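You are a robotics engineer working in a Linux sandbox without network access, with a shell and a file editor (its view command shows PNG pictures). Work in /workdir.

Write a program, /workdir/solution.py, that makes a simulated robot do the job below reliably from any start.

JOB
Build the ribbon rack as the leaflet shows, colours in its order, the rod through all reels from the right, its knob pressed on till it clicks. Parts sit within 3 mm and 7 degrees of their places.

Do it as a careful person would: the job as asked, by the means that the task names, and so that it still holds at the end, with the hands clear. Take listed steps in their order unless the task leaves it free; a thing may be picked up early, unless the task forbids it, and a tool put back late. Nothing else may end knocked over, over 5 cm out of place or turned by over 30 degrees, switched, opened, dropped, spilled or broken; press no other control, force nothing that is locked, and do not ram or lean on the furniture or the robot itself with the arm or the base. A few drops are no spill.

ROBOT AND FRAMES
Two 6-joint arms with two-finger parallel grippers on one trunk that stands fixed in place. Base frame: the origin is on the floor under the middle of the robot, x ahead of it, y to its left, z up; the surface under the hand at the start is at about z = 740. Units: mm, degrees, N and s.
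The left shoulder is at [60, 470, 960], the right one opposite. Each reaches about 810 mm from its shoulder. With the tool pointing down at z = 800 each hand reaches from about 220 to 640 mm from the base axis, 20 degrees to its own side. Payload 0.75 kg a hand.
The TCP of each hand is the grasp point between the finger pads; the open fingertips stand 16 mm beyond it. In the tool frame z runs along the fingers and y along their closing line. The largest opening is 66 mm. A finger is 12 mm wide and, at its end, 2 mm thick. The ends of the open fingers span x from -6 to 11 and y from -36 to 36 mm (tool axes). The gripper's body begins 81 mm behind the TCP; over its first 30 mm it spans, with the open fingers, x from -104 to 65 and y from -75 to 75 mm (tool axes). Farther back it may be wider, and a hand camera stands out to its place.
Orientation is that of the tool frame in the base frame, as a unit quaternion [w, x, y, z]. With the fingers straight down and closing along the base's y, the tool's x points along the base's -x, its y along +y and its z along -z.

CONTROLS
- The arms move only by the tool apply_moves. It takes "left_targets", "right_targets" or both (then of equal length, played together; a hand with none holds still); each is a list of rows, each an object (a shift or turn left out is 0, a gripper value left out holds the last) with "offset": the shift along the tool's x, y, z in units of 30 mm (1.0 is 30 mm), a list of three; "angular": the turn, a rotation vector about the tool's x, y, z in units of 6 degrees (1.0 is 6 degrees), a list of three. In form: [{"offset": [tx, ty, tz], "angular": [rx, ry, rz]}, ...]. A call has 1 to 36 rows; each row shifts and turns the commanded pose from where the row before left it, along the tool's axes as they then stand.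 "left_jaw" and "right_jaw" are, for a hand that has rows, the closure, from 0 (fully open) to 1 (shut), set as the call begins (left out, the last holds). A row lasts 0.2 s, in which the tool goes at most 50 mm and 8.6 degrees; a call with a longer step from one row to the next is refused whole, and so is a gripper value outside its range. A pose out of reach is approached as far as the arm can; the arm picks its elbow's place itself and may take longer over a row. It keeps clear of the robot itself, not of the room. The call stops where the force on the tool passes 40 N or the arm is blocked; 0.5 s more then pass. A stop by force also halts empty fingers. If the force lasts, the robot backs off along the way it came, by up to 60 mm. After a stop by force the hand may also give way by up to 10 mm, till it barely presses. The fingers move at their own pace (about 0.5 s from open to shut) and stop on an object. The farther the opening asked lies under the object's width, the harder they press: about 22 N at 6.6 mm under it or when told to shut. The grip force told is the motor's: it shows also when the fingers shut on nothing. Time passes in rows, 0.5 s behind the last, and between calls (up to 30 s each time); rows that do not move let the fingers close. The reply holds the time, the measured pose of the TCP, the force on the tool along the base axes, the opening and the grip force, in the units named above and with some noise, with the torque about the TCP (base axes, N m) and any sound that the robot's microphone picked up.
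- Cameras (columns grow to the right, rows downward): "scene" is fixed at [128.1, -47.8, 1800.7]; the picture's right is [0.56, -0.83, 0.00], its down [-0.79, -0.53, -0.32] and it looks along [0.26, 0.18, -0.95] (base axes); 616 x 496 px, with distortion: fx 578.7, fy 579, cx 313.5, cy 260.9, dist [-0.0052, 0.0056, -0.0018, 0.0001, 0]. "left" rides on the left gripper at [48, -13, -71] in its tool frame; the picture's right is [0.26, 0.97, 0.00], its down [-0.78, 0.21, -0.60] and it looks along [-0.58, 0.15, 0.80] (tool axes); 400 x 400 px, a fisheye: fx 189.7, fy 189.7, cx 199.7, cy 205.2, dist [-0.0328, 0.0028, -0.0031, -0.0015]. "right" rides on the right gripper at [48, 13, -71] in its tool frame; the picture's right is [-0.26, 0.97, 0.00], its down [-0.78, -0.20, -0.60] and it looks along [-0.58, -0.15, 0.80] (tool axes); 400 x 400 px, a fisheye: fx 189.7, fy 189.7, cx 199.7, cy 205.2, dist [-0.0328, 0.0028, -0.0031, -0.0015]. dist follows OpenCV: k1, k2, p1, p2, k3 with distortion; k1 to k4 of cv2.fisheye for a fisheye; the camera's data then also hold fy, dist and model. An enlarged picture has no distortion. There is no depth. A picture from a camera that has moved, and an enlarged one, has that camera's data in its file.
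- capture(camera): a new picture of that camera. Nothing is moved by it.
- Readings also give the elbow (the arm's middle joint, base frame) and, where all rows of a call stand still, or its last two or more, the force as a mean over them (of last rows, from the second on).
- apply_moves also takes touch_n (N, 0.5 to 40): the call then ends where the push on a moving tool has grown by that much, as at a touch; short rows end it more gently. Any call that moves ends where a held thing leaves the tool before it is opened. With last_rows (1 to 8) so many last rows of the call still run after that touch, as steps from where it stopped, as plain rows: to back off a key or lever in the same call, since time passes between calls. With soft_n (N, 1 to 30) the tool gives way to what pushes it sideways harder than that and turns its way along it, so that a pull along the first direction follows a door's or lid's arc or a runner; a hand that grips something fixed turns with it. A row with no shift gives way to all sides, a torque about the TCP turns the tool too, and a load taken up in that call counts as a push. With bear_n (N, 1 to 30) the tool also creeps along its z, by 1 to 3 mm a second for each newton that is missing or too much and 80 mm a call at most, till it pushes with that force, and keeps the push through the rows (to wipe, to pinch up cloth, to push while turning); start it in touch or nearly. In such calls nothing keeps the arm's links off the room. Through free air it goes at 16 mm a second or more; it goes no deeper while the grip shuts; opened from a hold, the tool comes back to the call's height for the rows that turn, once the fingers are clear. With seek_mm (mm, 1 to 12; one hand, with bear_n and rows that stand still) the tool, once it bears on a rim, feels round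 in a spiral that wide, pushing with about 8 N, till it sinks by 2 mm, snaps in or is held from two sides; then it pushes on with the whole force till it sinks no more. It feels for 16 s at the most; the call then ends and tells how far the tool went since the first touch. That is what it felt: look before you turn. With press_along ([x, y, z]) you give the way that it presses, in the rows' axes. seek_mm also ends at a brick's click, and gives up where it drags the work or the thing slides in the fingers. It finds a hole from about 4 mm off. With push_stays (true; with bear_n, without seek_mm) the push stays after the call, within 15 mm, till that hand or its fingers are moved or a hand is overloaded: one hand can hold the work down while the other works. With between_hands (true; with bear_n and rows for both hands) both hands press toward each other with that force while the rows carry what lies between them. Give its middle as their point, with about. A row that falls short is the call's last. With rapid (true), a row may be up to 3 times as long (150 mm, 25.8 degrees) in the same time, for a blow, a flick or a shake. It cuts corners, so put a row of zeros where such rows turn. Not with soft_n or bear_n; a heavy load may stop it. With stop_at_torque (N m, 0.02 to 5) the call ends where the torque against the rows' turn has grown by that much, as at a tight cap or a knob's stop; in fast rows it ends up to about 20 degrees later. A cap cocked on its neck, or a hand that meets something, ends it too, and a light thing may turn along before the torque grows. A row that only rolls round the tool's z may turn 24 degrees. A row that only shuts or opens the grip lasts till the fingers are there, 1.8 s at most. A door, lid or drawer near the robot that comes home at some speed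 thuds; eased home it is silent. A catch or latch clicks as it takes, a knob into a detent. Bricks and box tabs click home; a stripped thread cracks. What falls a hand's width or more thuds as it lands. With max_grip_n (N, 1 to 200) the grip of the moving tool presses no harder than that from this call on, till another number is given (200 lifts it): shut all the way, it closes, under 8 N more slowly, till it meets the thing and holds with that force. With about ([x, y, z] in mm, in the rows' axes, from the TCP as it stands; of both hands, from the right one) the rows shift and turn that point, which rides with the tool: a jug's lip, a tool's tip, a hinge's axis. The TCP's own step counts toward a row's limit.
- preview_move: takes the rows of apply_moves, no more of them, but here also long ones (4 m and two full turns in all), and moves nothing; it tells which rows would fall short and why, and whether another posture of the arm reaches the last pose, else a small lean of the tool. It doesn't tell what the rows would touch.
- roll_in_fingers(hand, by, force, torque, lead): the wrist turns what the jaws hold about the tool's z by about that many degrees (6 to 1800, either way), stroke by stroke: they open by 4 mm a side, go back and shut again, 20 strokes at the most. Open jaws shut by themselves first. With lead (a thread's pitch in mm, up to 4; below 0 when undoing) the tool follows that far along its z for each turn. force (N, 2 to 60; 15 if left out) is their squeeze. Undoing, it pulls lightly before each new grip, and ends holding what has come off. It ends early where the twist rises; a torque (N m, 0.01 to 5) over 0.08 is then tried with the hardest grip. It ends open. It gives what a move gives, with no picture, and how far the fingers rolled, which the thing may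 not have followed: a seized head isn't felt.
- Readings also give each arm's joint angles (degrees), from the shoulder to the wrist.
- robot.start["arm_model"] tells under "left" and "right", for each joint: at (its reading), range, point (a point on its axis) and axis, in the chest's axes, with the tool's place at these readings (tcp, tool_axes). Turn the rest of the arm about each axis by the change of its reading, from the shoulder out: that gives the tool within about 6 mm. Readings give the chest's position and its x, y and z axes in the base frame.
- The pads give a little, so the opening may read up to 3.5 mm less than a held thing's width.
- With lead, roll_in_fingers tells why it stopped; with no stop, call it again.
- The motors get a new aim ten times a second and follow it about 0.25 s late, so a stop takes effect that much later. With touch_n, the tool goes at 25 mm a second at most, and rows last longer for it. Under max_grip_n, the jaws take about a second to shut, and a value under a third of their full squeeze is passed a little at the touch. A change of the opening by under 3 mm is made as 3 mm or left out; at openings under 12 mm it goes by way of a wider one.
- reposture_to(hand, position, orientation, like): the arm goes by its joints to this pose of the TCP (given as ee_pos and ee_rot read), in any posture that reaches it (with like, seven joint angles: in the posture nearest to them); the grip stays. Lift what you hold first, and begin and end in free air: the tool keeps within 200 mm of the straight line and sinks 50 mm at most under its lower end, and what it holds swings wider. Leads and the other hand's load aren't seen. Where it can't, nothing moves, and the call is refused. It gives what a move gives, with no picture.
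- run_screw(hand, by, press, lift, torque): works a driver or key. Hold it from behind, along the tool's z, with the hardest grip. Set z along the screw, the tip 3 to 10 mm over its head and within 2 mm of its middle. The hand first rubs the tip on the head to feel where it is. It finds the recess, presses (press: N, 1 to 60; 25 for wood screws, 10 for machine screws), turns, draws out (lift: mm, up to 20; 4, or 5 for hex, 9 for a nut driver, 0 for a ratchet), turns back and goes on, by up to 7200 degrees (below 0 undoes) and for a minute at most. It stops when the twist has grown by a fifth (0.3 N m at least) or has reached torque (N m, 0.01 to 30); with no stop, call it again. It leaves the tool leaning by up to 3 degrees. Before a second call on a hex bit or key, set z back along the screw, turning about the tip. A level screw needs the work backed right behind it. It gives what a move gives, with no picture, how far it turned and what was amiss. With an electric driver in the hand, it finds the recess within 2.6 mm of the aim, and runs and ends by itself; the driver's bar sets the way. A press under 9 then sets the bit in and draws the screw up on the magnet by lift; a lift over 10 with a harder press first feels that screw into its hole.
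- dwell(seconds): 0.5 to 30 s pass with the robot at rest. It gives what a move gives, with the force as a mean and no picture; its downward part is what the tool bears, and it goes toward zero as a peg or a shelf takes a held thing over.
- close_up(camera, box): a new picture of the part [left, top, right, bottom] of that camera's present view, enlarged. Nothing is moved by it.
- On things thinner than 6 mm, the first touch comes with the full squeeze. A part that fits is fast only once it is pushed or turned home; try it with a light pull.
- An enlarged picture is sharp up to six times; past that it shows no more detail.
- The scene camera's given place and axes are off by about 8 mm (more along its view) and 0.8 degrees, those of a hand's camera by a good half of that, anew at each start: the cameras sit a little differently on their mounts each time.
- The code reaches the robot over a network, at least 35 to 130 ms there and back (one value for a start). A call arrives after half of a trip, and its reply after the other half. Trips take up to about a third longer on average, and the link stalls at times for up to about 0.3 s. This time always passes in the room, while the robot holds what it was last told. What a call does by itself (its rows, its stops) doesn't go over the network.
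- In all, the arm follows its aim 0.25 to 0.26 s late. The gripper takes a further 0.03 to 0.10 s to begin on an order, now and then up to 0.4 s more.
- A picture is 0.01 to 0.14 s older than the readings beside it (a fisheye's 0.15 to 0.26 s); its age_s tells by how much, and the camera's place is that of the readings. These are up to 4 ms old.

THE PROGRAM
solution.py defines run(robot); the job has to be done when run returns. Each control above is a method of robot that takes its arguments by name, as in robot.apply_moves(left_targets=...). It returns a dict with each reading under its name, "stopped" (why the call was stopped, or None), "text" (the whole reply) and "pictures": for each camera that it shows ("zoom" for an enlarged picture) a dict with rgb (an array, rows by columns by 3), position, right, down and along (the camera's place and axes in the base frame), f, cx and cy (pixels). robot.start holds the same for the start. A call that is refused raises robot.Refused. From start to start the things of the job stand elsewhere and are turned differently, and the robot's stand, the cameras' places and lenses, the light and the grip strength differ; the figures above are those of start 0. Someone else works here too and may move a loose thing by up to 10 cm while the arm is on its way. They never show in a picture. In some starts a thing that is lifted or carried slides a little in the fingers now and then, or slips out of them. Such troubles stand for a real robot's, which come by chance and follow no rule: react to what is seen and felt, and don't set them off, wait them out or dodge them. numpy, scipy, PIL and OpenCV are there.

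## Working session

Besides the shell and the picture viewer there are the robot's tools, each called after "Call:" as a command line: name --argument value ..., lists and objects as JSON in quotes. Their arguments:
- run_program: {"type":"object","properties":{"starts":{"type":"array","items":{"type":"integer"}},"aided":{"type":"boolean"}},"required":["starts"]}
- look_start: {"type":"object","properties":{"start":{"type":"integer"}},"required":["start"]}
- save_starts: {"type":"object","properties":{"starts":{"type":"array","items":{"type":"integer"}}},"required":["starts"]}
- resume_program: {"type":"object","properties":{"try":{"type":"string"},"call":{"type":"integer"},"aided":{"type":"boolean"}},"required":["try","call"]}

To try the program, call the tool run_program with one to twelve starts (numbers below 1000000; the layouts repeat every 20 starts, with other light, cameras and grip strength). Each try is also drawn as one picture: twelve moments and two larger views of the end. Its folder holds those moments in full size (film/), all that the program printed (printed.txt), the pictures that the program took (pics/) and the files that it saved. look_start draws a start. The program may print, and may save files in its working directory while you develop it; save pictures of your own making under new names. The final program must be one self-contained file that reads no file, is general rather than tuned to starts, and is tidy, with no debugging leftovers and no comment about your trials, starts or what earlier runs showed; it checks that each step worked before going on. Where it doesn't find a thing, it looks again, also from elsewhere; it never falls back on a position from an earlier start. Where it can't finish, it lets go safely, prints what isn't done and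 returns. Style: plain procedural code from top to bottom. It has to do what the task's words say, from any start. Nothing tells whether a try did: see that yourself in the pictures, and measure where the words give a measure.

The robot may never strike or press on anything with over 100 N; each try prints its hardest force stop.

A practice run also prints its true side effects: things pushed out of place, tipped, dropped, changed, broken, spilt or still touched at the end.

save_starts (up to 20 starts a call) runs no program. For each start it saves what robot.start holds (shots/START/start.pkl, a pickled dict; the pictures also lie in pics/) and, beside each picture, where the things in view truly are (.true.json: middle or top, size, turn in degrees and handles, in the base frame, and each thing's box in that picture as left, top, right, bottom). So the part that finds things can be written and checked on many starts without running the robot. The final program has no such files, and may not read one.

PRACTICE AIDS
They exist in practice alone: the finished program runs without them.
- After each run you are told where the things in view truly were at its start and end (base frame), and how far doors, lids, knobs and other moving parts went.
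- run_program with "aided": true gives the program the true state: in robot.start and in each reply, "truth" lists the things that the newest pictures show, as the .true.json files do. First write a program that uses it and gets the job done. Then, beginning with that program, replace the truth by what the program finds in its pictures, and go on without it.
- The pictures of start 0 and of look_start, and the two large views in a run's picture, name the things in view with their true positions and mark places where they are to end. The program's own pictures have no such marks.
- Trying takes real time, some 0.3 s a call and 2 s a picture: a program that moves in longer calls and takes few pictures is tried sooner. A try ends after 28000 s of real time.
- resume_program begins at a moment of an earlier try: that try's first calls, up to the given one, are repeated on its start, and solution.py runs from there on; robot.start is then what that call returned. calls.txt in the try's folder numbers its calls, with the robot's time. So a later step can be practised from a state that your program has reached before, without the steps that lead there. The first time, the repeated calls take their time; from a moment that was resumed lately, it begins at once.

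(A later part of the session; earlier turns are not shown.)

```bash
cd /workdir/dev; wc -l src/*.py; cat b.sh; cat src/geo.py src/shape.py src/parts.py
```

```text
   202 src/belief.py
   190 src/debug.py
   344 src/find.py
   173 src/fit.py
   122 src/geo.py
   212 src/grip.py
   135 src/handle.py
    75 src/main.py
   216 src/move.py
   176 src/parts.py
    87 src/room.py
   110 src/shape.py
   142 src/site.py
   363 src/steps.py
    23 src/truth.py
    75 src/x3.py
    71 src/x4.py
    16 src/x5.py
    23 src/x6.py
    24 src/x7.py
    13 src/x8.py
    12 src/x9.py
    67 src/x_collect.py
    57 src/x_collect2.py
    26 src/x_head.py
  2954 total
#!/bin/bash
cd /workdir/dev; ./build.sh geo shape parts fit belief room move grip find handle site steps main "$@"
import numpy as np
import cv2
from scipy.linalg import block_diag
from scipy.optimize import linear_sum_assignment
from scipy.spatial import ConvexHull

SIDE = {"left": 1.0, "right": -1.0}
SHOULDER = {hand: np.array([60.0, 470.0 * side, 960.0]) for hand, side in SIDE.items()}
UPPER_ARM = np.array([59.6, 0.0, 300.0])
FOREARM = 300.0
ARM_REACH = np.linalg.norm(UPPER_ARM) + FOREARM
HAND = 199.7
JOINT_RANGE = np.radians([[-175, 175], [-104, 70], [2, 178], [-175, 175], [-105, 126], [-175, 175]])
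EX, EY, EZ = np.eye(3)


def unit(v):
    v = np.asarray(v, float)
    return v / np.linalg.norm(v)


def rot(v):
    """Rotation matrix of a rotation vector (radians)."""
    return cv2.Rodrigues(np.asarray(v, float))[0]


def rotvec(R):
    angle = np.arccos(np.clip((np.trace(R) - 1) / 2, -1, 1))
    if angle > 3.0:
        return cv2.Rodrigues(np.ascontiguousarray(R))[0].ravel()
    v = np.array([R[2, 1] - R[1, 2], R[0, 2] - R[2, 0], R[1, 0] - R[0, 1]]) / 2
    return v if angle < 1e-6 else v * angle / np.sin(angle)


def pose(p=(0, 0, 0), R=None):
    T = np.eye(4)
    T[:3, 3] = p
    if R is not None:
        T[:3, :3] = R
    return T


def turn(axis, degrees):
    return pose(R=rot(np.asarray(axis, float) * np.radians(degrees)))


def shift(x=0.0, y=0.0, z=0.0):
    return pose((x, y, z))


def inv(T):
    return pose(-T[:3, :3].T @ T[:3, 3], T[:3, :3].T)


def apply(T, points):
    return np.asarray(points, float) @ T[:3, :3].T + T[:3, 3]


def small(d):
    """Pose of six numbers: a shift (mm) and a rotation vector (radians)."""
    return pose(d[:3], rot(d[3:]))


def six(T):
    return np.concatenate([T[:3, 3], rotvec(T[:3, :3])])


def yaw_of(T):
    return np.degrees(np.arctan2(T[1, 0], T[0, 0]))


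def wrap(degrees):
    return (degrees + 180) % 360 - 180


def from_quat(q):
    w, x, y, z = unit(q)
    return np.array([[1 - 2 * (y * y + z * z), 2 * (x * y - w * z), 2 * (x * z + w * y)],
                     [2 * (x * y + w * z), 1 - 2 * (x * x + z * z), 2 * (y * z - w * x)],
                     [2 * (x * z - w * y), 2 * (y * z + w * x), 1 - 2 * (x * x + y * y)]])


def to_quat(R):
    v = rotvec(R)
    angle = np.linalg.norm(v)
    return [float(np.cos(angle / 2))] + [float(c) for c in v / max(angle, 1e-9) * np.sin(angle / 2)]


def about_y(a):
    return np.array([[np.cos(a), 0, np.sin(a)], [0, 1, 0], [-np.sin(a), 0, np.cos(a)]])


def about_z(a):
    return np.array([[np.cos(a), -np.sin(a), 0], [np.sin(a), np.cos(a), 0], [0, 0, 1]])


def chain(hand, q):
    """Tool pose at the joint angles q, with a point on each joint's axis and the axes."""
    shoulder = SHOULDER[hand]
    R1 = about_z(q[0]) @ about_y(q[1])
    elbow = shoulder + R1 @ UPPER_ARM
    R2 = R1 @ about_y(q[2])
    wrist = elbow + R2[:, 2] * FOREARM
    R4 = R2 @ about_z(q[3]) @ about_y(q[4])
    R5 = R4 @ about_z(q[5])
    points = np.array([shoulder, shoulder, elbow, wrist, wrist, wrist])
    axes = np.array([EZ, R1[:, 1], R1[:, 1], R2[:, 2], R4[:, 1], R4[:, 2]])
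    return pose(wrist + R5[:, 2] * HAND, R5), points, axes


def joints_for(hand, T):
    """Joint angles (elbow up, wrist bent down) for a tool pose, and the reach left over in mm."""
    w = T[:3, 3] - T[:3, 2] * HAND - SHOULDER[hand]
    upper = np.linalg.norm(UPPER_ARM)
    crook = np.arctan2(UPPER_ARM[0], UPPER_ARM[2])
    d = np.linalg.norm(w)
    bend = np.arccos(np.clip((d * d - upper ** 2 - FOREARM ** 2) / (2 * upper * FOREARM), -1, 1))
    lean = np.arctan2(np.hypot(w[0], w[1]), w[2]) - np.arctan2(FOREARM * np.sin(bend), upper + FOREARM * np.cos(bend))
    q = [np.arctan2(w[1], w[0]), lean - crook, bend + crook]
    W = (about_z(q[0]) @ about_y(q[1] + q[2])).T @ T[:3, :3]
    q += [np.arctan2(W[1, 2], W[0, 2]), np.arccos(np.clip(W[2, 2], -1, 1)), np.arctan2(W[2, 1], -W[2, 0])]
    return np.array(q), ARM_REACH - d


# ---------------------------------------------------------------- shapes of the parts
# A shape holds points along its edges (with their directions and sorts), convex solids that hide
# what is behind them, and round sides, whose outline depends on the view.

EDGE, GROOVE, ROUND = range(3)


def new_shape():
    return {"points": np.zeros((0, 3)), "tangents": np.zeros((0, 3)), "sorts": np.zeros(0, int),
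            "solids": [], "corners": np.zeros((0, 3)), "rounds": []}


def add_line(shape, corners, closed=False, step=3.0, sort=EDGE):
    corners = np.asarray(corners, float)
    if closed:
        corners = np.vstack([corners, corners[:1]])
    for a, b in zip(corners[:-1], corners[1:]):
        n = max(1, int(np.linalg.norm(b - a) / step))
        shape["points"] = np.vstack([shape["points"], a + (b - a) * ((np.arange(n) + 0.5) / n)[:, None]])
        shape["tangents"] = np.vstack([shape["tangents"], np.tile(unit(b - a), (n, 1))])
        shape["sorts"] = np.append(shape["sorts"], [sort] * n)


def ring(x, y, z, radius, n=32):
    a = np.arange(n) * 2 * np.pi / n
    return np.column_stack([np.full(n, x), y + radius * np.cos(a), z + radius * np.sin(a)])


def add_ring(shape, x, y, z, radius, n=32):
    add_line(shape, ring(x, y, z, radius / np.cos(np.pi / n), n), closed=True, step=99)


def add_solid(shape, corners):
    planes = np.unique(ConvexHull(corners).equations.round(5), axis=0)
    centre = np.mean(corners, axis=0)
    shape["corners"] = np.vstack([shape["corners"], corners])
    shape["solids"].append((planes, centre, np.linalg.norm(np.asarray(corners) - centre, axis=1).max()))


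def box_corners(xs, ys, zs):
    return np.array([[x, y, z] for x in xs for y in ys for z in zs], float)


def level_frame(xs, ys, z):
    return [[xs[0], ys[0], z], [xs[1], ys[0], z], [xs[1], ys[1], z], [xs[0], ys[1], z]]


def add_box(shape, xs, ys, zs, foot=False, step=3.0):
    add_solid(shape, box_corners(xs, ys, zs))
    add_line(shape, level_frame(xs, ys, zs[1]), True, step)
    if foot:
        add_line(shape, level_frame(xs, ys, zs[0]), True, step)
    for x in xs:
        for y in ys:
            add_line(shape, [[x, y, zs[0]], [x, y, zs[1]]], step=step)


def add_round(shape, x0, x1, r0, r1=None):
    r1 = r0 if r1 is None else r1
    shape["rounds"].append((x0, x1, r0, r1, np.zeros(3)))
    add_solid(shape, np.vstack([ring(x0, 0, 0, r0, 16), ring(x1, 0, 0, r1, 16)]))


def joined(parts):
    """One shape of several, each given with the place of its origin."""
    shape = new_shape()
    for part, at in parts:
        for key, offset in (("points", at), ("corners", at), ("tangents", 0), ("sorts", 0)):
            shape[key] = np.concatenate([shape[key], part[key] + offset])
        shape["rounds"] += [(*sizes, origin + at) for *sizes, origin in part["rounds"]]
        shape["solids"] += [(planes - np.outer(planes[:, :3] @ at, [0, 0, 0, 1]), centre + at, radius)
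                            for planes, centre, radius in part["solids"]]
    return shape


def outline(shape, eye):
    """Edge points, directions and sorts of a shape as seen from eye (in the shape's frame)."""
    points, tangents, sorts = [shape["points"]], [shape["tangents"]], [shape["sorts"]]
    for x0, x1, r0, r1, origin in shape["rounds"]:
        ex, ey, ez = eye - origin
        cosine = (r0 + (r1 - r0) / (x1 - x0) * (ex - x0)) / max(np.hypot(ey, ez), 1e-6)
        if abs(cosine) < 0.98:
            n = max(min(6, int(abs(x1 - x0)) + 1), int(abs(x1 - x0) / 2.5))
            t = ((np.arange(n) + 0.5) / n)[:, None]
            for side in (-1, 1):
                a = np.arctan2(ez, ey) + side * np.arccos(cosine)
                p, q = np.array([[x, r * np.cos(a), r * np.sin(a)] for x, r in ((x0, r0), (x1, r1))])
                points.append(origin + p + (q - p) * t)
                tangents.append(np.tile(side * unit(q - p), (n, 1)))
                sorts.append(np.full(n, ROUND))
    return np.vstack(points), np.vstack(tangents), np.concatenate(sorts)


def hidden(points, eye, solids, grown=-0.25):
    """Which points are hidden from eye by the solids, each grown by so many mm."""
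    rays = points - eye
    lengths = np.linalg.norm(rays, axis=1)
    result = np.zeros(len(points), bool)
    for planes, centre, radius in solids:
        along = rays @ (centre - eye) / lengths
        near = np.flatnonzero((np.sum((centre - eye) ** 2) - along ** 2 < (radius + abs(grown)) ** 2) & ~result)
        if len(near):
            rate = rays[near] @ planes[:, :3].T
            t = (grown - planes[:, :3] @ eye - planes[:, 3]) / np.where(np.abs(rate) < 1e-9, 1e-9, rate)
            first = np.where(rate <= -1e-9, t, 0).max(axis=1)
            last = np.where(rate > -1e-9, t, 1).min(axis=1)
            result[near] = first < last
    return result


# The rack's frame: origin under the middle of the base, x to the right, y to the back, z up.
# Every part has the same axes as it has in the finished rack.

TABLE = 740.0
WORKTOP = np.array([(x, y, TABLE) for x in range(190, 720, 5) for y in range(-480, 580, 5)])
WORKTOP_CELLS = (106, 212)
BASE_TOP = 18.0
SLOT_FLOOR = 8.0
END_X = (-80.0, 80.0)
DIVIDER_X = (-46.5, -15.5, 15.5, 46.5)
BAY_X = (-62.0, -31.0, 0.0, 31.0, 62.0)
ROD_Y = 10.0
HOLE_Z = 44.5
REEL_Z = 48.8
NOTCH_Y = -32.0
NOTCH_Z = 64.0
ROD_LENGTH = 184.0
REELS = ["reel %d" % k for k in range(5)]
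PINCH = np.array([3.2, 0.0, 11.0])
ROD_Z = SLOT_FLOOR + HOLE_Z
SEAT = {"end 0": shift(END_X[0], 0, SLOT_FLOOR), "end 1": shift(END_X[1], 0, SLOT_FLOOR),
        **{"divider %d" % k: shift(x, ROD_Y, SLOT_FLOOR) for k, x in enumerate(DIVIDER_X)},
        **{name: shift(x, ROD_Y, REEL_Z) for name, x in zip(REELS, BAY_X)},
        "rod": shift(84.5, ROD_Y, ROD_Z), "knob": shift(-95, ROD_Y, ROD_Z),
        "bar": shift(0, NOTCH_Y, SLOT_FLOOR + NOTCH_Z + 6)}


def base_shape():
    shape = new_shape()
    slots = sorted([(x, 4.87, -46.8, 46.8) for x in END_X] + [(x, 2.3, -20.9, 40.9) for x in DIVIDER_X])
    add_solid(shape, box_corners((-99.6, 99.6), (-57.6, 57.6), (0, SLOT_FLOOR)))
    add_line(shape, level_frame((-100, 100), (-58, 58), BASE_TOP - 1), True)
    add_line(shape, level_frame((-99.6, 99.6), (-57.6, 57.6), 0), True)
    walls = [-100] + [x + k * half for x, half, _, _ in slots for k in (-1, 1)] + [100]
    for xs in zip(walls[::2], walls[1::2]):
        add_solid(shape, box_corners(xs, (-58, 58), (0, BASE_TOP - 1)))
    for x, half, front, back in slots:
        add_line(shape, level_frame((x - half, x + half), (front, back), BASE_TOP - 1), True)
        for ys in ((-58, front), (back, 58)):
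            add_solid(shape, box_corners((x - half - 1, x + half + 1), ys, (0, BASE_TOP - 1)))
            for side in (x - half - 0.6, x + half + 0.6):
                add_line(shape, [[side, ys[0] + 1, BASE_TOP], [side, ys[1] - 1, BASE_TOP]], sort=GROOVE)
    for x in BAY_X:
        for y in (ROD_Y - 18, ROD_Y + 18):
            add_box(shape, (x - 12.2, x + 12.2), (y - 3, y + 3), (BASE_TOP - 1, 23.5))
    return shape


def plate_shape(half, profile, pieces, hole_y):
    shape = new_shape()
    for x in (-half, half):
        add_line(shape, [(x, y, z) for y, z in profile], True, 2.0)
        add_ring(shape, x, hole_y, HOLE_Z, 4.85, 12)
    for piece in pieces:
        add_solid(shape, [(x, y, z) for x in (-half, half) for y, z in piece])
    for y, z in profile:
        if z == 0 or len(pieces) > 1:
            add_line(shape, [(-half, y, z), (half, y, z)], step=1.3)
    return shape


def end_shape():
    back = [(46, 0), (46, 62), (41, 72), (32, 76), (-23.5, 76), (-25.5, 74)]
    notch = [(-25.5, NOTCH_Z), (-38.5, NOTCH_Z)]
    horn = [(-38.5, 74), (-40.5, 76), (-46, 76), (-46, 0)]
    pieces = [back + [(-25.5, 0)], notch + [(-46, 0), (46, 0)], horn + [(-38.5, 0)]]
    return plate_shape(4.5, back + notch + horn, pieces, ROD_Y)


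def divider_shape():
    profile = [(-30, 0), (30, 0)] + [(30 * np.cos(a), 49.4 + 23.7 * np.sin(a)) for a in np.linspace(0, np.pi, 17)]
    return plate_shape(2.0, profile, [profile], 0.0)


def reel_shape():
    shape = new_shape()
    add_round(shape, -10.3, 10.3, 27.5)
    for k in (-1, 1):
        add_round(shape, 11.15 * k - 0.85, 11.15 * k + 0.85, 29)
        for x, radius, n in ((12, 29, 64), (10.3, 29, 64), (10.2, 27.6, 48), (12, 20.9, 40), (12, 11, 24), (12, 6.35, 12)):
            add_ring(shape, k * x, 0, 0, radius, n)
    return shape


def rod_shape():
    """The origin is where the shaft meets the head; the tip points along -x."""
    shape = new_shape()
    add_round(shape, 6 - ROD_LENGTH, 0, 4)
    add_round(shape, -ROD_LENGTH, 6 - ROD_LENGTH, 1.6, 4)
    add_round(shape, 0.3, 17.6, 12)
    for x, radius, n in ((-ROD_LENGTH, 1.6, 8), (0.3, 11.7, 32), (17.6, 11.7, 32)):
        add_ring(shape, x, 0, 0, radius, n)
    return shape


def knob_shape():
    """The hole opens along +x."""
    shape = new_shape()
    add_round(shape, -8.8, 9.5, 12)
    add_round(shape, -10, -8.8, 10.8, 12)
    for x, radius in ((-10, 10.8), (-8.8, 12), (9.5, 12)):
        add_ring(shape, x, 0, 0, radius, 40)
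    add_ring(shape, 9.5, 0, 0, 4.5, 16)
    return shape


def bar_shape():
    shape = new_shape()
    add_box(shape, (-94.8, 94.8), (-5.8, 5.8), (-5.8, 5.8), foot=True, step=2.0)
    return shape


def stand_shape():
    shape = new_shape()
    add_box(shape, (-120, 120), (-40, 40), (0, 6), foot=True)
    for xs in ((-120, -105), (-95, -62.8), (-57.2, -22.8), (-17.2, 17.2), (22.8, 57.2), (62.8, 95), (105, 120)):
        add_box(shape, xs, (-40, 40), (6, 18.5))
    return shape


def cradle_shape():
    shape = new_shape()
    add_box(shape, (-135, 135), (-30, 30), (0, 5.5), foot=True)
    for ys in ((-23, -15), (15, 23)):
        add_box(shape, (-130, 130), ys, (5.5, 12.8))
    return shape


def rest_shape():
    shape = new_shape()
    add_box(shape, (-60, 60), (-55, 55), (0, 4), foot=True)
    for xs in ((-55, -45), (45, 55)):
        add_box(shape, xs, (-55, 55), (4, 15.7))
    return shape


def on_leaflet(across, up):
    return np.array([across, 0.53 * up, 0.848 * up])


def leaflet_shape():
    shape = new_shape()
    sheet = [on_leaflet(across, up) for across, up in ((-212.5, 0), (212.5, 0), (212.5, 298), (-212.5, 298))]
    add_line(shape, sheet, True, 6.0)
    add_solid(shape, np.vstack([sheet, sheet + 2 * EY]))
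    return shape


def finger_shape(width):
    """Both fingers in the tool's frame, at an opening."""
    shape = new_shape()
    for k in (-1, 1):
        near, far, outer, near_root, far_root, outer_root = np.array([
            [8.45, 0.2, 16.1], [-1.95, 0.2, 16.1], [8.45, 1.1, 16.1],
            [18.75, 6.1, -40], [-21.6, 5.5, -40], [18.75, 28.2, -40]]) * [1, k, 1] + [0, k * width / 2, 0]
        for edge in ((near, far), (near, near_root), (far, far_root), (outer, outer_root)):
            add_line(shape, edge, step=2.0)
        add_solid(shape, [near, far, outer, near_root, far_root, outer_root,
                          far + outer - near, far_root + outer_root - near_root])
        add_solid(shape, box_corners((-30, 26), k * (width / 2 + np.array([6.5, 33])), (-80, -41)))
    return shape


SHAPES = {"base": base_shape(), "end": end_shape(), "divider": divider_shape(), "reel": reel_shape(),
          "rod": rod_shape(), "knob": knob_shape(), "bar": bar_shape(), "stand": stand_shape(),
          "cradle": cradle_shape(), "rest": rest_shape(), "leaflet": leaflet_shape()}


def kind_of(name):
    return name.split()[0]


def shape_of(name):
    return SHAPES[kind_of(name)]
```

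```bash
cd /workdir/dev; cat src/fit.py src/belief.py src/room.py
```

```text
# ---------------------------------------------------------------- fitting shapes to pictures

def camera_pose(picture):
    U, _, V = np.linalg.svd(np.array([picture["right"], picture["down"], picture["along"]]).T)
    return pose(picture["position"], U @ V)


def project(lens, points):
    """Pixels of points given in the camera's frame."""
    points = np.asarray(points, float)
    if lens.get("model") == "fisheye":
        r = np.hypot(points[..., 0], points[..., 1]) + 1e-9
        t = np.arctan2(r, points[..., 2])
        k = lens["dist"]
        scale = t * (1 + k[0] * t ** 2 + k[1] * t ** 4 + k[2] * t ** 6 + k[3] * t ** 8) / r
    else:
        scale = 1 / np.maximum(points[..., 2], 1e-3)
    return points[..., :2] * (scale * lens["f"])[..., None] + [lens["cx"], lens["cy"]]


def prepare(picture):
    """A picture with the slopes of its brightness and of its two colour differences."""
    view = {k: picture[k] for k in ("rgb", "f", "cx", "cy", "model", "dist") if k in picture}
    rgb = picture["rgb"].astype(np.float32)
    logs = np.log(cv2.GaussianBlur(rgb, (0, 0), 0.8) + 0.25 * np.median(rgb) + 4)
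    red, green, blue = cv2.split(logs)
    layers = cv2.merge([(red + green + blue) / 3, 1.3 * (red - green), 0.9 * ((red + green) / 2 - blue)])
    view["dx"] = cv2.Sobel(layers, cv2.CV_32F, 1, 0, scale=1 / 8)
    view["dy"] = cv2.Sobel(layers, cv2.CV_32F, 0, 1, scale=1 / 8)
    view["light"], view["layers"] = layers[..., 0].copy(), layers
    view["grain"] = max(float(np.median(np.linalg.norm(view["dx"], axis=2))), 0.002)
    return view


def sample(image, pixels):
    pixels = pixels.astype(np.float32)
    return cv2.remap(image, pixels[..., 0], pixels[..., 1], cv2.INTER_LINEAR, borderMode=cv2.BORDER_REPLICATE)


def in_picture(view, pixels, margin=3):
    height, width = view["rgb"].shape[:2]
    return np.all((pixels > margin) & (pixels < np.array([width, height]) - 1 - margin), axis=-1)


def visible_edges(view, shape, T, others):
    """The edge points of a shape at T (camera frame) that show, given other (shape, pose, margin)s."""
    eye = inv(T)[:3, 3]
    points, tangents, sorts = outline(shape, eye)
    seen = apply(T, points)
    keep = (seen[:, 2] > 15) & in_picture(view, project(view, seen))
    keep[keep] = ~hidden(points[keep], eye, shape["solids"])
    for other, place, margin in others:
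        back = inv(place)
        keep[keep] = ~hidden(apply(back, seen[keep]), back[:3, 3], other["solids"], margin)
    return points[keep], tangents[keep], sorts[keep]


def linearise(view, T, points, tangents):
    """Pixels of edge points, the edges' normals there, and the pixels' change with the shape's six numbers."""
    seen = apply(T, points)
    pixels = project(view, seen)
    by_axis = np.stack([project(view, seen + 0.01 * T[:3, k]) - pixels for k in range(3)], axis=2) * 100
    along = np.einsum("nij,nj->ni", by_axis, tangents)
    normals = along[:, ::-1] * [1, -1] / (np.linalg.norm(along, axis=1, keepdims=True) + 1e-9)
    return pixels, normals, np.concatenate([by_axis, np.cross(points[:, None, :], by_axis)], axis=2)


def edge_candidates(view, pixels, normals, grooves, reach):
    """Offsets along each normal of the four strongest edges (or dark lines) nearby, and their strengths."""
    steps = np.arange(-reach - 1, reach + 1.01, 0.5)
    across = normals[:, ::-1] * [1, -1]
    at = pixels[:, None, :] + steps[None, :, None] * normals[:, None, :]
    lanes = [at + k * across[:, None, :] for k in (-1.5, 0, 1.5)]
    dx, dy = (sum(sample(view[name], lane) for lane in lanes) / 3 for name in ("dx", "dy"))
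    response = np.linalg.norm(dx * normals[:, None, :1] + dy * normals[:, None, 1:], axis=2)
    response -= np.linalg.norm(dx * across[:, None, :1] + dy * across[:, None, 1:], axis=2)
    if grooves.any():
        line, side = at[grooves], 2.0 * normals[grooves][:, None, :]
        left, middle, right = (sample(view["light"], line + k * side) for k in (-1, 0, 1))
        response[grooves] = ((left + right) / 2 - middle - 0.25 * np.abs(left - right)) / 2
    before, here, after = response[:, :-2], response[:, 1:-1], response[:, 2:]
    peaks = np.where((here > before) & (here >= after), here, 0)
    offsets = steps[1:-1] + 0.25 * (before - after) / np.minimum(before - 2 * here + after, -1e-9)
    best = np.argsort(-peaks, axis=1)[:, :4]
    excess = np.maximum(np.take_along_axis(peaks, best, 1) - 1.2 * view["grain"], 0)
    return np.clip(np.take_along_axis(offsets, best, 1), -reach - 2, reach + 2), excess / (excess + 0.02)


def edge_maps(view, blur, masks=(1,) * 8):
    """For eight directions, how near each pixel is to an edge with that normal."""
    maps = []
    for a, mask in zip(np.arange(8) * np.pi / 8, masks):
        c, s = np.float32(np.cos(a)), np.float32(np.sin(a))
        response = np.linalg.norm(view["dx"] * c + view["dy"] * s, axis=2)
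        response -= np.linalg.norm(view["dy"] * c - view["dx"] * s, axis=2) + 1.5 * view["grain"]
        response = np.maximum(response, 0) * mask
        response = cv2.dilate(response / (response + np.float32(0.025)), np.ones((blur, blur), np.uint8))
        maps.append(cv2.GaussianBlur(response, (0, 0), blur / 2))
    return np.array(maps)


def direction_bins(normals):
    return np.round(np.arctan2(normals[:, 1], normals[:, 0]) * 8 / np.pi).astype(int) % 8


def search_pose(view, pixels, normals, change, spread):
    """The few changes of pose within the spread (a covariance) that lay most edge points on edges."""
    rng = np.random.default_rng(0)
    root, some = np.linalg.cholesky(spread), rng.permutation(len(pixels))[:250]
    pixels, bins, change = pixels[some], direction_bins(normals[some]), change[some] @ root
    power, ways = np.linalg.eigh(np.einsum("nij,nik->jk", change, change) / len(change))
    sizes = np.sqrt(np.maximum(power, 1e-9))
    if sizes.max() < 1.5:
        return [np.zeros(6)]
    last = np.array(view["light"].shape[::-1]) - 1
    count = int(np.clip(6 * np.maximum(1, 0.3 * sizes).prod(), 3000, 20000))
    tries = 1.25 * rng.standard_normal((count, 6)) * np.minimum(1, sizes / 4) @ ways.T
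    for blur in (7, 5, 3, 3):
        if blur not in view:
            view[blur] = edge_maps(view, blur)
        score = 0
        for pixel, by_try, direction in zip(pixels, change, bins):
            column, row = np.clip(np.rint(pixel + tries @ by_try.T), 0, last).astype(int).T
            score += view[blur][direction][row, column] / len(pixels)
        ranked, kept = tries[np.argsort(0.002 * np.sum(tries ** 2, axis=1) - score)[:400]], []
        while len(ranked) and len(kept) < 12:
            kept.append(ranked[0])
            ranked = ranked[np.linalg.norm((ranked - ranked[0]) @ ways * sizes, axis=1) > 1.5 * blur]
        jitter = rng.standard_normal((len(kept), 120, 6)) * np.minimum(0.6, 0.45 * blur / sizes) @ ways.T
        tries = np.vstack([kept, (np.array(kept)[:, None, :] + jitter).reshape(-1, 6)])
    return [root @ k for k in kept[:3]]


def refine_pose(view, shape, T0, spread, others, change):
    """Pulls a shape onto the edges in a picture. The pose is T0 @ small(change), in the camera's frame.
    A seventh number lets round sides look a little thicker or thinner than they are."""
    stiffness = block_diag(np.linalg.inv(spread), 2.0)
    for reach, widths in ((6, (3.0, 2.2, 1.6, 1.2)), (3, (1.2, 0.9, 0.7, 0.6, 0.6))):
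        T = T0 @ small(change)
        points, tangents, sorts = visible_edges(view, shape, T, others)
        if len(points) < 12:
            return None
        pixels, normals, by_pose = linearise(view, T, points, tangents)
        offsets, strengths = edge_candidates(view, pixels, normals, sorts == GROOVE, reach)
        rows, step = np.column_stack([np.einsum("ni,nij->nj", normals, by_pose), sorts == ROUND]), np.zeros(7)
        for width in widths:
            misses = offsets - (rows @ step)[:, None]
            shares = strengths * np.exp(-0.5 * (misses / width) ** 2)
            total = shares.sum(axis=1)
            weights = total / (total + 0.15) / max(1, len(rows) / 150)
            targets = (shares * offsets).sum(axis=1) / (total + 1e-12)
            info = rows.T @ (rows * weights[:, None])
            step = np.linalg.solve(info + stiffness, rows.T @ (weights * targets) - stiffness[:, :6] @ change)
        change = six(small(change) @ small(step[:6]))
    support = (strengths * np.exp(-0.5 * (offsets - (rows @ step)[:, None]) ** 2)).max(axis=1)
    info -= np.outer(info[6], info[6]) / (info + stiffness)[6, 6]
    return {"pose": T0 @ small(change), "change": change, "info": info[:6, :6], "count": len(rows),
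            "match": float(support.mean()), "odd": float(change @ stiffness[:6, :6] @ change + 2 * step[6] ** 2)}


def fit_shape(view, shape, T0, spread, others=(), aside=np.inf):
    """Best pose of a shape near T0 (camera frame) in a picture, or None.
    It is sought no farther than about aside (mm) across the line of sight."""
    points, tangents, _ = visible_edges(view, shape, T0, others)
    if len(points) < 12:
        return None
    ray, narrow = unit(inv(T0)[:3, 3]), np.linalg.inv(spread)
    narrow[:3, :3] += (np.eye(3) - np.outer(ray, ray)) / aside ** 2
    starts = search_pose(view, *linearise(view, T0, points, tangents), np.linalg.inv(narrow))
    fits = [refine_pose(view, shape, T0, spread, others, start) for start in starts]
    return max((f for f in fits if f), key=lambda f: f["match"] - 0.002 * f["odd"], default=None)


# ---------------------------------------------------------------- what is known, and how well
# One Kalman filter holds the poses of the things, of the cameras on their mounts, and the errors of
# the joints' readings. Each entry has six numbers and hangs on a parent (None: the room).

def spread_of(mm, degrees):
    return np.diag(np.concatenate([np.ones(3) * mm, np.ones(3) * np.radians(degrees)]) ** 2)


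def seen_from(T):
    """Turns six numbers of a small move in an outer frame into those in the frame T."""
    R, p = T[:3, :3], T[:3, 3]
    return np.block([[R.T, R.T @ np.cross(p, np.eye(3))], [np.zeros((3, 3)), R.T]])


def upright_spread(T, across, up, tip, spin, about=(0, 0, 0)):
    """Spread of a pose T, given across and along the room's vertical (mm and degrees)."""
    A = seen_from(pose(R=T[:3, :3]) @ pose(-np.asarray(about)))
    return A @ spread_of([across, across, up], [tip, tip, spin]) @ A.T


def believe(w, name, value, spread, parent=None):
    if name not in w["rows"]:
        w["rows"][name] = np.arange(6) + len(w["cov"])
        w["cov"] = np.pad(w["cov"], (0, 6))
    rows = w["rows"][name]
    w["cov"][rows, :] = w["cov"][:, rows] = 0
    w["value"][name], w["parent"][name] = value, parent
    loosen(w, name, spread)


def loosen(w, name, spread):
    w["cov"][np.ix_(w["rows"][name], w["rows"][name])] += spread


def nudged(value, change):
    return value + change if value.ndim == 1 else value @ small(change)


def where(w, name):
    """The pose in the room of a thing, a camera or a hand's tool."""
    if name is None:
        return np.eye(4)
    if name in SIDE:
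        return chain(name, w["joints"][name] + w["value"][name + " joints"])[0] @ w["value"][name]
    return where(w, w["parent"][name]) @ w["value"][name]


def between(w, a, b):
    return inv(where(w, a)) @ where(w, b)


def lineage(w, name):
    if name is None:
        return []
    return [name, name + " joints"] if name in SIDE else [name] + lineage(w, w["parent"][name])


def sensitivity(w, a, b):
    """How the pose of b, seen from a, changes with the filter's numbers."""
    back = between(w, b, a)
    J = np.zeros((6, len(w["cov"])))
    for name in set(lineage(w, a)) ^ set(lineage(w, b)):
        value = w["value"][name]
        for row, step in zip(w["rows"][name], np.eye(6) * 1e-4):
            w["value"][name] = nudged(value, step)
            J[:, row] = six(back @ between(w, a, b)) / 1e-4
        w["value"][name] = value
    return J


def derive(w, name, J):
    """Makes an entry's error the combination J of the filter's errors."""
    rows = w["rows"][name]
    w["cov"][rows, :] = J @ w["cov"]
    w["cov"][:, rows] = w["cov"] @ J.T


def absorb(w, J, spread, fit):
    """Takes a fitted pose into the filter. Each pose's doubt keeps its place and axes as the pose changes."""
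    gain = w["cov"] @ J.T @ np.linalg.inv(spread)
    change = gain @ fit["change"]
    w["cov"] -= gain @ (spread - np.linalg.inv(np.linalg.inv(spread) + fit["info"])) @ gain.T
    w["cov"] = (w["cov"] + w["cov"].T) / 2
    for name, rows in w["rows"].items():
        w["value"][name] = nudged(w["value"][name], change[rows])
        if w["value"][name].ndim == 2:
            derive(w, name, seen_from(small(change[rows])) @ np.eye(len(change))[rows])


def forget(w, name):
    """Leaves a thing, and all that stands on it, out of the known things."""
    w["things"] = [other for other in w["things"] if name not in (other, w["parent"][other])]


def hang(w, name, parent, value, spread):
    believe(w, name, value, spread, parent)
    w["things"] = [other for other in w["things"] if other != name] + [name]


def leave_at(w, name, T, mm, degrees):
    """Notes that a hand has left a thing on the table at the pose T. It shares the hand's errors in the table's plane."""
    A = seen_from(pose(R=T[:3, :3]))
    derive(w, name, A @ np.diag([1, 1, 0, 0, 0, 1]) @ A.T @ sensitivity(w, None, name))
    w["value"][name], w["parent"][name] = T, None
    loosen(w, name, upright_spread(T, mm, 0.3, 0.1, degrees))


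ARM_SLACK = spread_of(1.0, 0.3)
FIT_ERROR = spread_of(0.15, 0.1)


def take_reading(w, hand, T):
    """Notes a tool's pose as read. The arm's remaining error is forgotten as the arm moves on."""
    moved = six(inv(w["read"].get(hand, T)) @ T)
    w["read"][hand], w["joints"][hand] = T, joints_for(hand, T)[0]
    kept = np.exp(-np.linalg.norm(moved[:3]) / 200 - np.linalg.norm(moved[3:]) / 0.8)
    rows = w["rows"][hand]
    w["cov"][rows, :] *= kept
    w["cov"][:, rows] *= kept
    w["value"][hand] = small(kept * six(w["value"][hand]))
    loosen(w, hand, (1 - kept ** 2) * ARM_SLACK)


def take_reply(w, reply):
    w["reply"] = reply
    w["clicked"] |= any(sound in reply["text"].partition("heard:")[2] for sound in ("snap", "click"))
    for hand in SIDE:
        take_reading(w, hand, pose(reply[hand + "_ee_pos"], from_quat(reply[hand + "_ee_rot"])))


def new_world(robot):
    start = robot.start
    w = {"robot": robot, "rows": {}, "value": {}, "parent": {}, "cov": np.zeros((0, 0)), "things": [],
         "read": {}, "joints": {}, "aim": {}, "mount": {}, "lens": start["pictures"], "calibrated": [], "colour": {},
         "lost": [], "clicked": False}
    believe(w, "scene camera", camera_pose(start["pictures"]["scene"]), spread_of([4, 4, 8], 0.5))
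    for hand in SIDE:
        believe(w, hand, np.eye(4), ARM_SLACK)
        believe(w, hand + " joints", np.zeros(6), np.diag(np.radians([0.9, 0.9, 0.9, 3.5, 2.5, 5]) ** 2))
    take_reply(w, start)
    for hand in SIDE:
        w["mount"][hand] = inv(w["read"][hand]) @ camera_pose(start["pictures"][hand])
        believe(w, hand + " camera", w["mount"][hand], spread_of([3.5, 3.5, 5], 0.4), hand)
    return w


# ---------------------------------------------------------------- looking

def opening(w, hand):
    return w["reply"][hand + "_grip_width"]


def corners_of(w, name):
    return apply(where(w, name), shape_of(name)["corners"])


def snap(w, camera, points, margin=0.06):
    """An enlarged picture that covers the points, as far as the camera sees them."""
    lens = w["lens"][camera]
    seen = apply(inv(where(w, camera + " camera")), points)
    slopes = np.clip(seen[:, :2] / np.maximum(seen[:, 2:], 10), -1.1, 1.1)
    height, width = lens["rgb"].shape[:2]
    half = (slopes.max(axis=0) - slopes.min(axis=0)) / 2 + margin
    half = max(half[0] / width, half[1] / height, 0.09 / lens["f"]) * np.array([width, height])
    middle = (slopes.max(axis=0) + slopes.min(axis=0)) / 2
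    window = np.clip(middle + half * np.array([[-1, -1], [1, -1], [1, 1], [-1, 1]]), -1.15, 1.15)
    a, b, c, d = project(lens, np.column_stack([window, np.ones(4)]))
    left, top = np.clip([max(a[0], d[0]), max(a[1], b[1])], 0, [width - 30, height - 30])
    right, bottom = np.clip([min(b[0], c[0]), min(c[1], d[1])], [left + 24, top + 24], [width, height])
    reply = w["robot"].close_up(camera=camera, box=[int(left), int(top), int(right), int(bottom)])
    picture = reply["pictures"]["zoom"]
    if camera in SIDE:
        w["mount"][camera] = w["mount"][camera] @ small(0.1 * six(inv(w["read"][camera] @ w["mount"][camera]) @ camera_pose(picture)))
        take_reading(w, camera, camera_pose(picture) @ inv(w["mount"][camera]))
    return prepare(picture)


def screens(w, camera, but):
    """All that may stand between a camera and a thing."""
    back = inv(where(w, camera + " camera"))
    found = [(shape_of(name), back @ where(w, name), 0.4) for name in w["things"] if name != but]
    return found + [(finger_shape(opening(w, hand)), back @ where(w, hand), 0.8) for hand in SIDE if hand != but]


def match(w, camera, view, name, shape=None, aside=np.inf):
    """Fits a thing, or a hand's fingers, to a picture just taken."""
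    J = sensitivity(w, camera + " camera", name)
    spread = J @ w["cov"] @ J.T + FIT_ERROR
    shape = shape or (finger_shape(opening(w, name)) if name in SIDE else shape_of(name))
    fit = fit_shape(view, shape, between(w, camera + " camera", name), spread, screens(w, camera, name), aside)
    return fit and dict(fit, J=J, spread=spread)


def observe(w, camera, view, name, least=0.35, shape=None, aside=np.inf):
    """Updates the filter from what a picture just taken shows of a thing. Tells whether it was there."""
    fit = match(w, camera, view, name, shape, aside)
    if fit is None or fit["match"] - 0.002 * fit["odd"] < least:
        return False
    absorb(w, fit["J"], fit["spread"], fit)
    return True


# ---------------------------------------------------------------- keeping clear of things

def hull_of(corners, step=3.5):
    """A convex body: its planes, points along its edges, and the middle and half size of its box."""
    hull = ConvexHull(corners)
    skin = [corners[hull.vertices]]
    for face, others in enumerate(hull.neighbors):
        for other in others:
            if other > face and hull.equations[face, :3] @ hull.equations[other, :3] < 0.9999:
                a, b = corners[np.intersect1d(hull.simplices[face], hull.simplices[other])]
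                skin.append(np.linspace(a, b, int(np.linalg.norm(b - a) / step) + 2)[1:-1])
    centre = (corners.min(axis=0) + corners.max(axis=0)) / 2
    return {"planes": np.unique(hull.equations.round(5), axis=0), "skin": np.vstack(skin), "centre": centre,
            "half": corners.max(axis=0) - centre}


BODIES = {kind: hull_of(shape["corners"]) for kind, shape in SHAPES.items()}
BODIES["base"] = hull_of(box_corners((-100, 100), (-58, 58), (0, BASE_TOP)))
FINGERS = [hull_of(corners) for corners in np.split(finger_shape(0)["corners"], 4)]
WRIST = [hull_of(box_corners(*sides)) for sides in (
    ((-28, 28), (-76, 76), (-108, -76)), ((28, 66), (-27, 27), (-92, -61)),
    ((-106, -28), (-25, 25), (-142, -81)), ((-38, 38), (-38, 38), (-225, -108)))]
SIGHT = hull_of(np.vstack([box_corners([48], (-13, 13), [-71]), box_corners((0, 100), (-30, 30), [60])]), 10)
ROBOT = [(hull_of(box_corners((0, 182), (-620, 620), (780, 836)), 10), np.eye(4))] + [
    (hull_of(np.vstack([ring(x, 0, 0, 85, 8) for x in (-20, 130)]), 10), shift(*at) @ turn(EY, 90)) for at in SHOULDER.values()]


def body_of(name):
    return BODIES[kind_of(name)]


def middle_of(w, name):
    return apply(where(w, name), body_of(name)["centre"])


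def gripper(T, width):
    """The bodies of a gripper, each with its pose."""
    return [(b, T @ shift(y=np.sign(b["centre"][1]) * width / 2)) for b in FINGERS] + [(b, T) for b in WRIST]


def held(w, hand):
    return next((name for name in w["things"] if w["parent"][name] == hand), None)


def load_of(w, hand, T, width=None):
    """The bodies that move with a hand."""
    name = held(w, hand)
    bodies = gripper(T, opening(w, hand) if width is None else width)
    return bodies + [(body_of(name), T @ w["value"][name])] if name else bodies


def standing(w, but=()):
    """The bodies of the robot's platform and of the things that no hand holds."""
    return ROBOT + [(body_of(name), where(w, name)) for name in w["things"] if name not in but and w["parent"][name] not in SIDE]


def other_hand(hand):
    return "right" if hand == "left" else "left"


def in_the_way(w, hand, but=()):
    other = other_hand(hand)
    return standing(w, but) + load_of(w, other, where(w, other))


def gap(movers, others, enough=30.0):
    """About the least distance between two sets of bodies; below 0 where they overlap."""
    if not others:
        return enough
    centres = np.array([apply(T, body["centre"]) for body, T in others])
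    halves = np.array([np.abs(T[:3, :3]) @ body["half"] for body, T in others])
    for a, A in movers:
        apart = (np.abs(centres - apply(A, a["centre"])) - halves - np.abs(A[:3, :3]) @ a["half"]).max(axis=1)
        for k in np.flatnonzero(apart < enough):
            b, B = others[k]
            T = inv(B) @ A
            depths = apply(T, a["skin"]) @ b["planes"][:, :3].T + b["planes"][:, 3]
            if depths.min(axis=0).max() < enough:
                back = apply(inv(T), b["skin"]) @ a["planes"][:, :3].T + a["planes"][:, 3]
                enough = min(enough, depths.max(axis=1).min(), back.max(axis=1).min())
    return enough


def over_table(movers):
    return min((body["skin"] @ T[2, :3]).min() + T[2, 3] for body, T in movers) - TABLE
```

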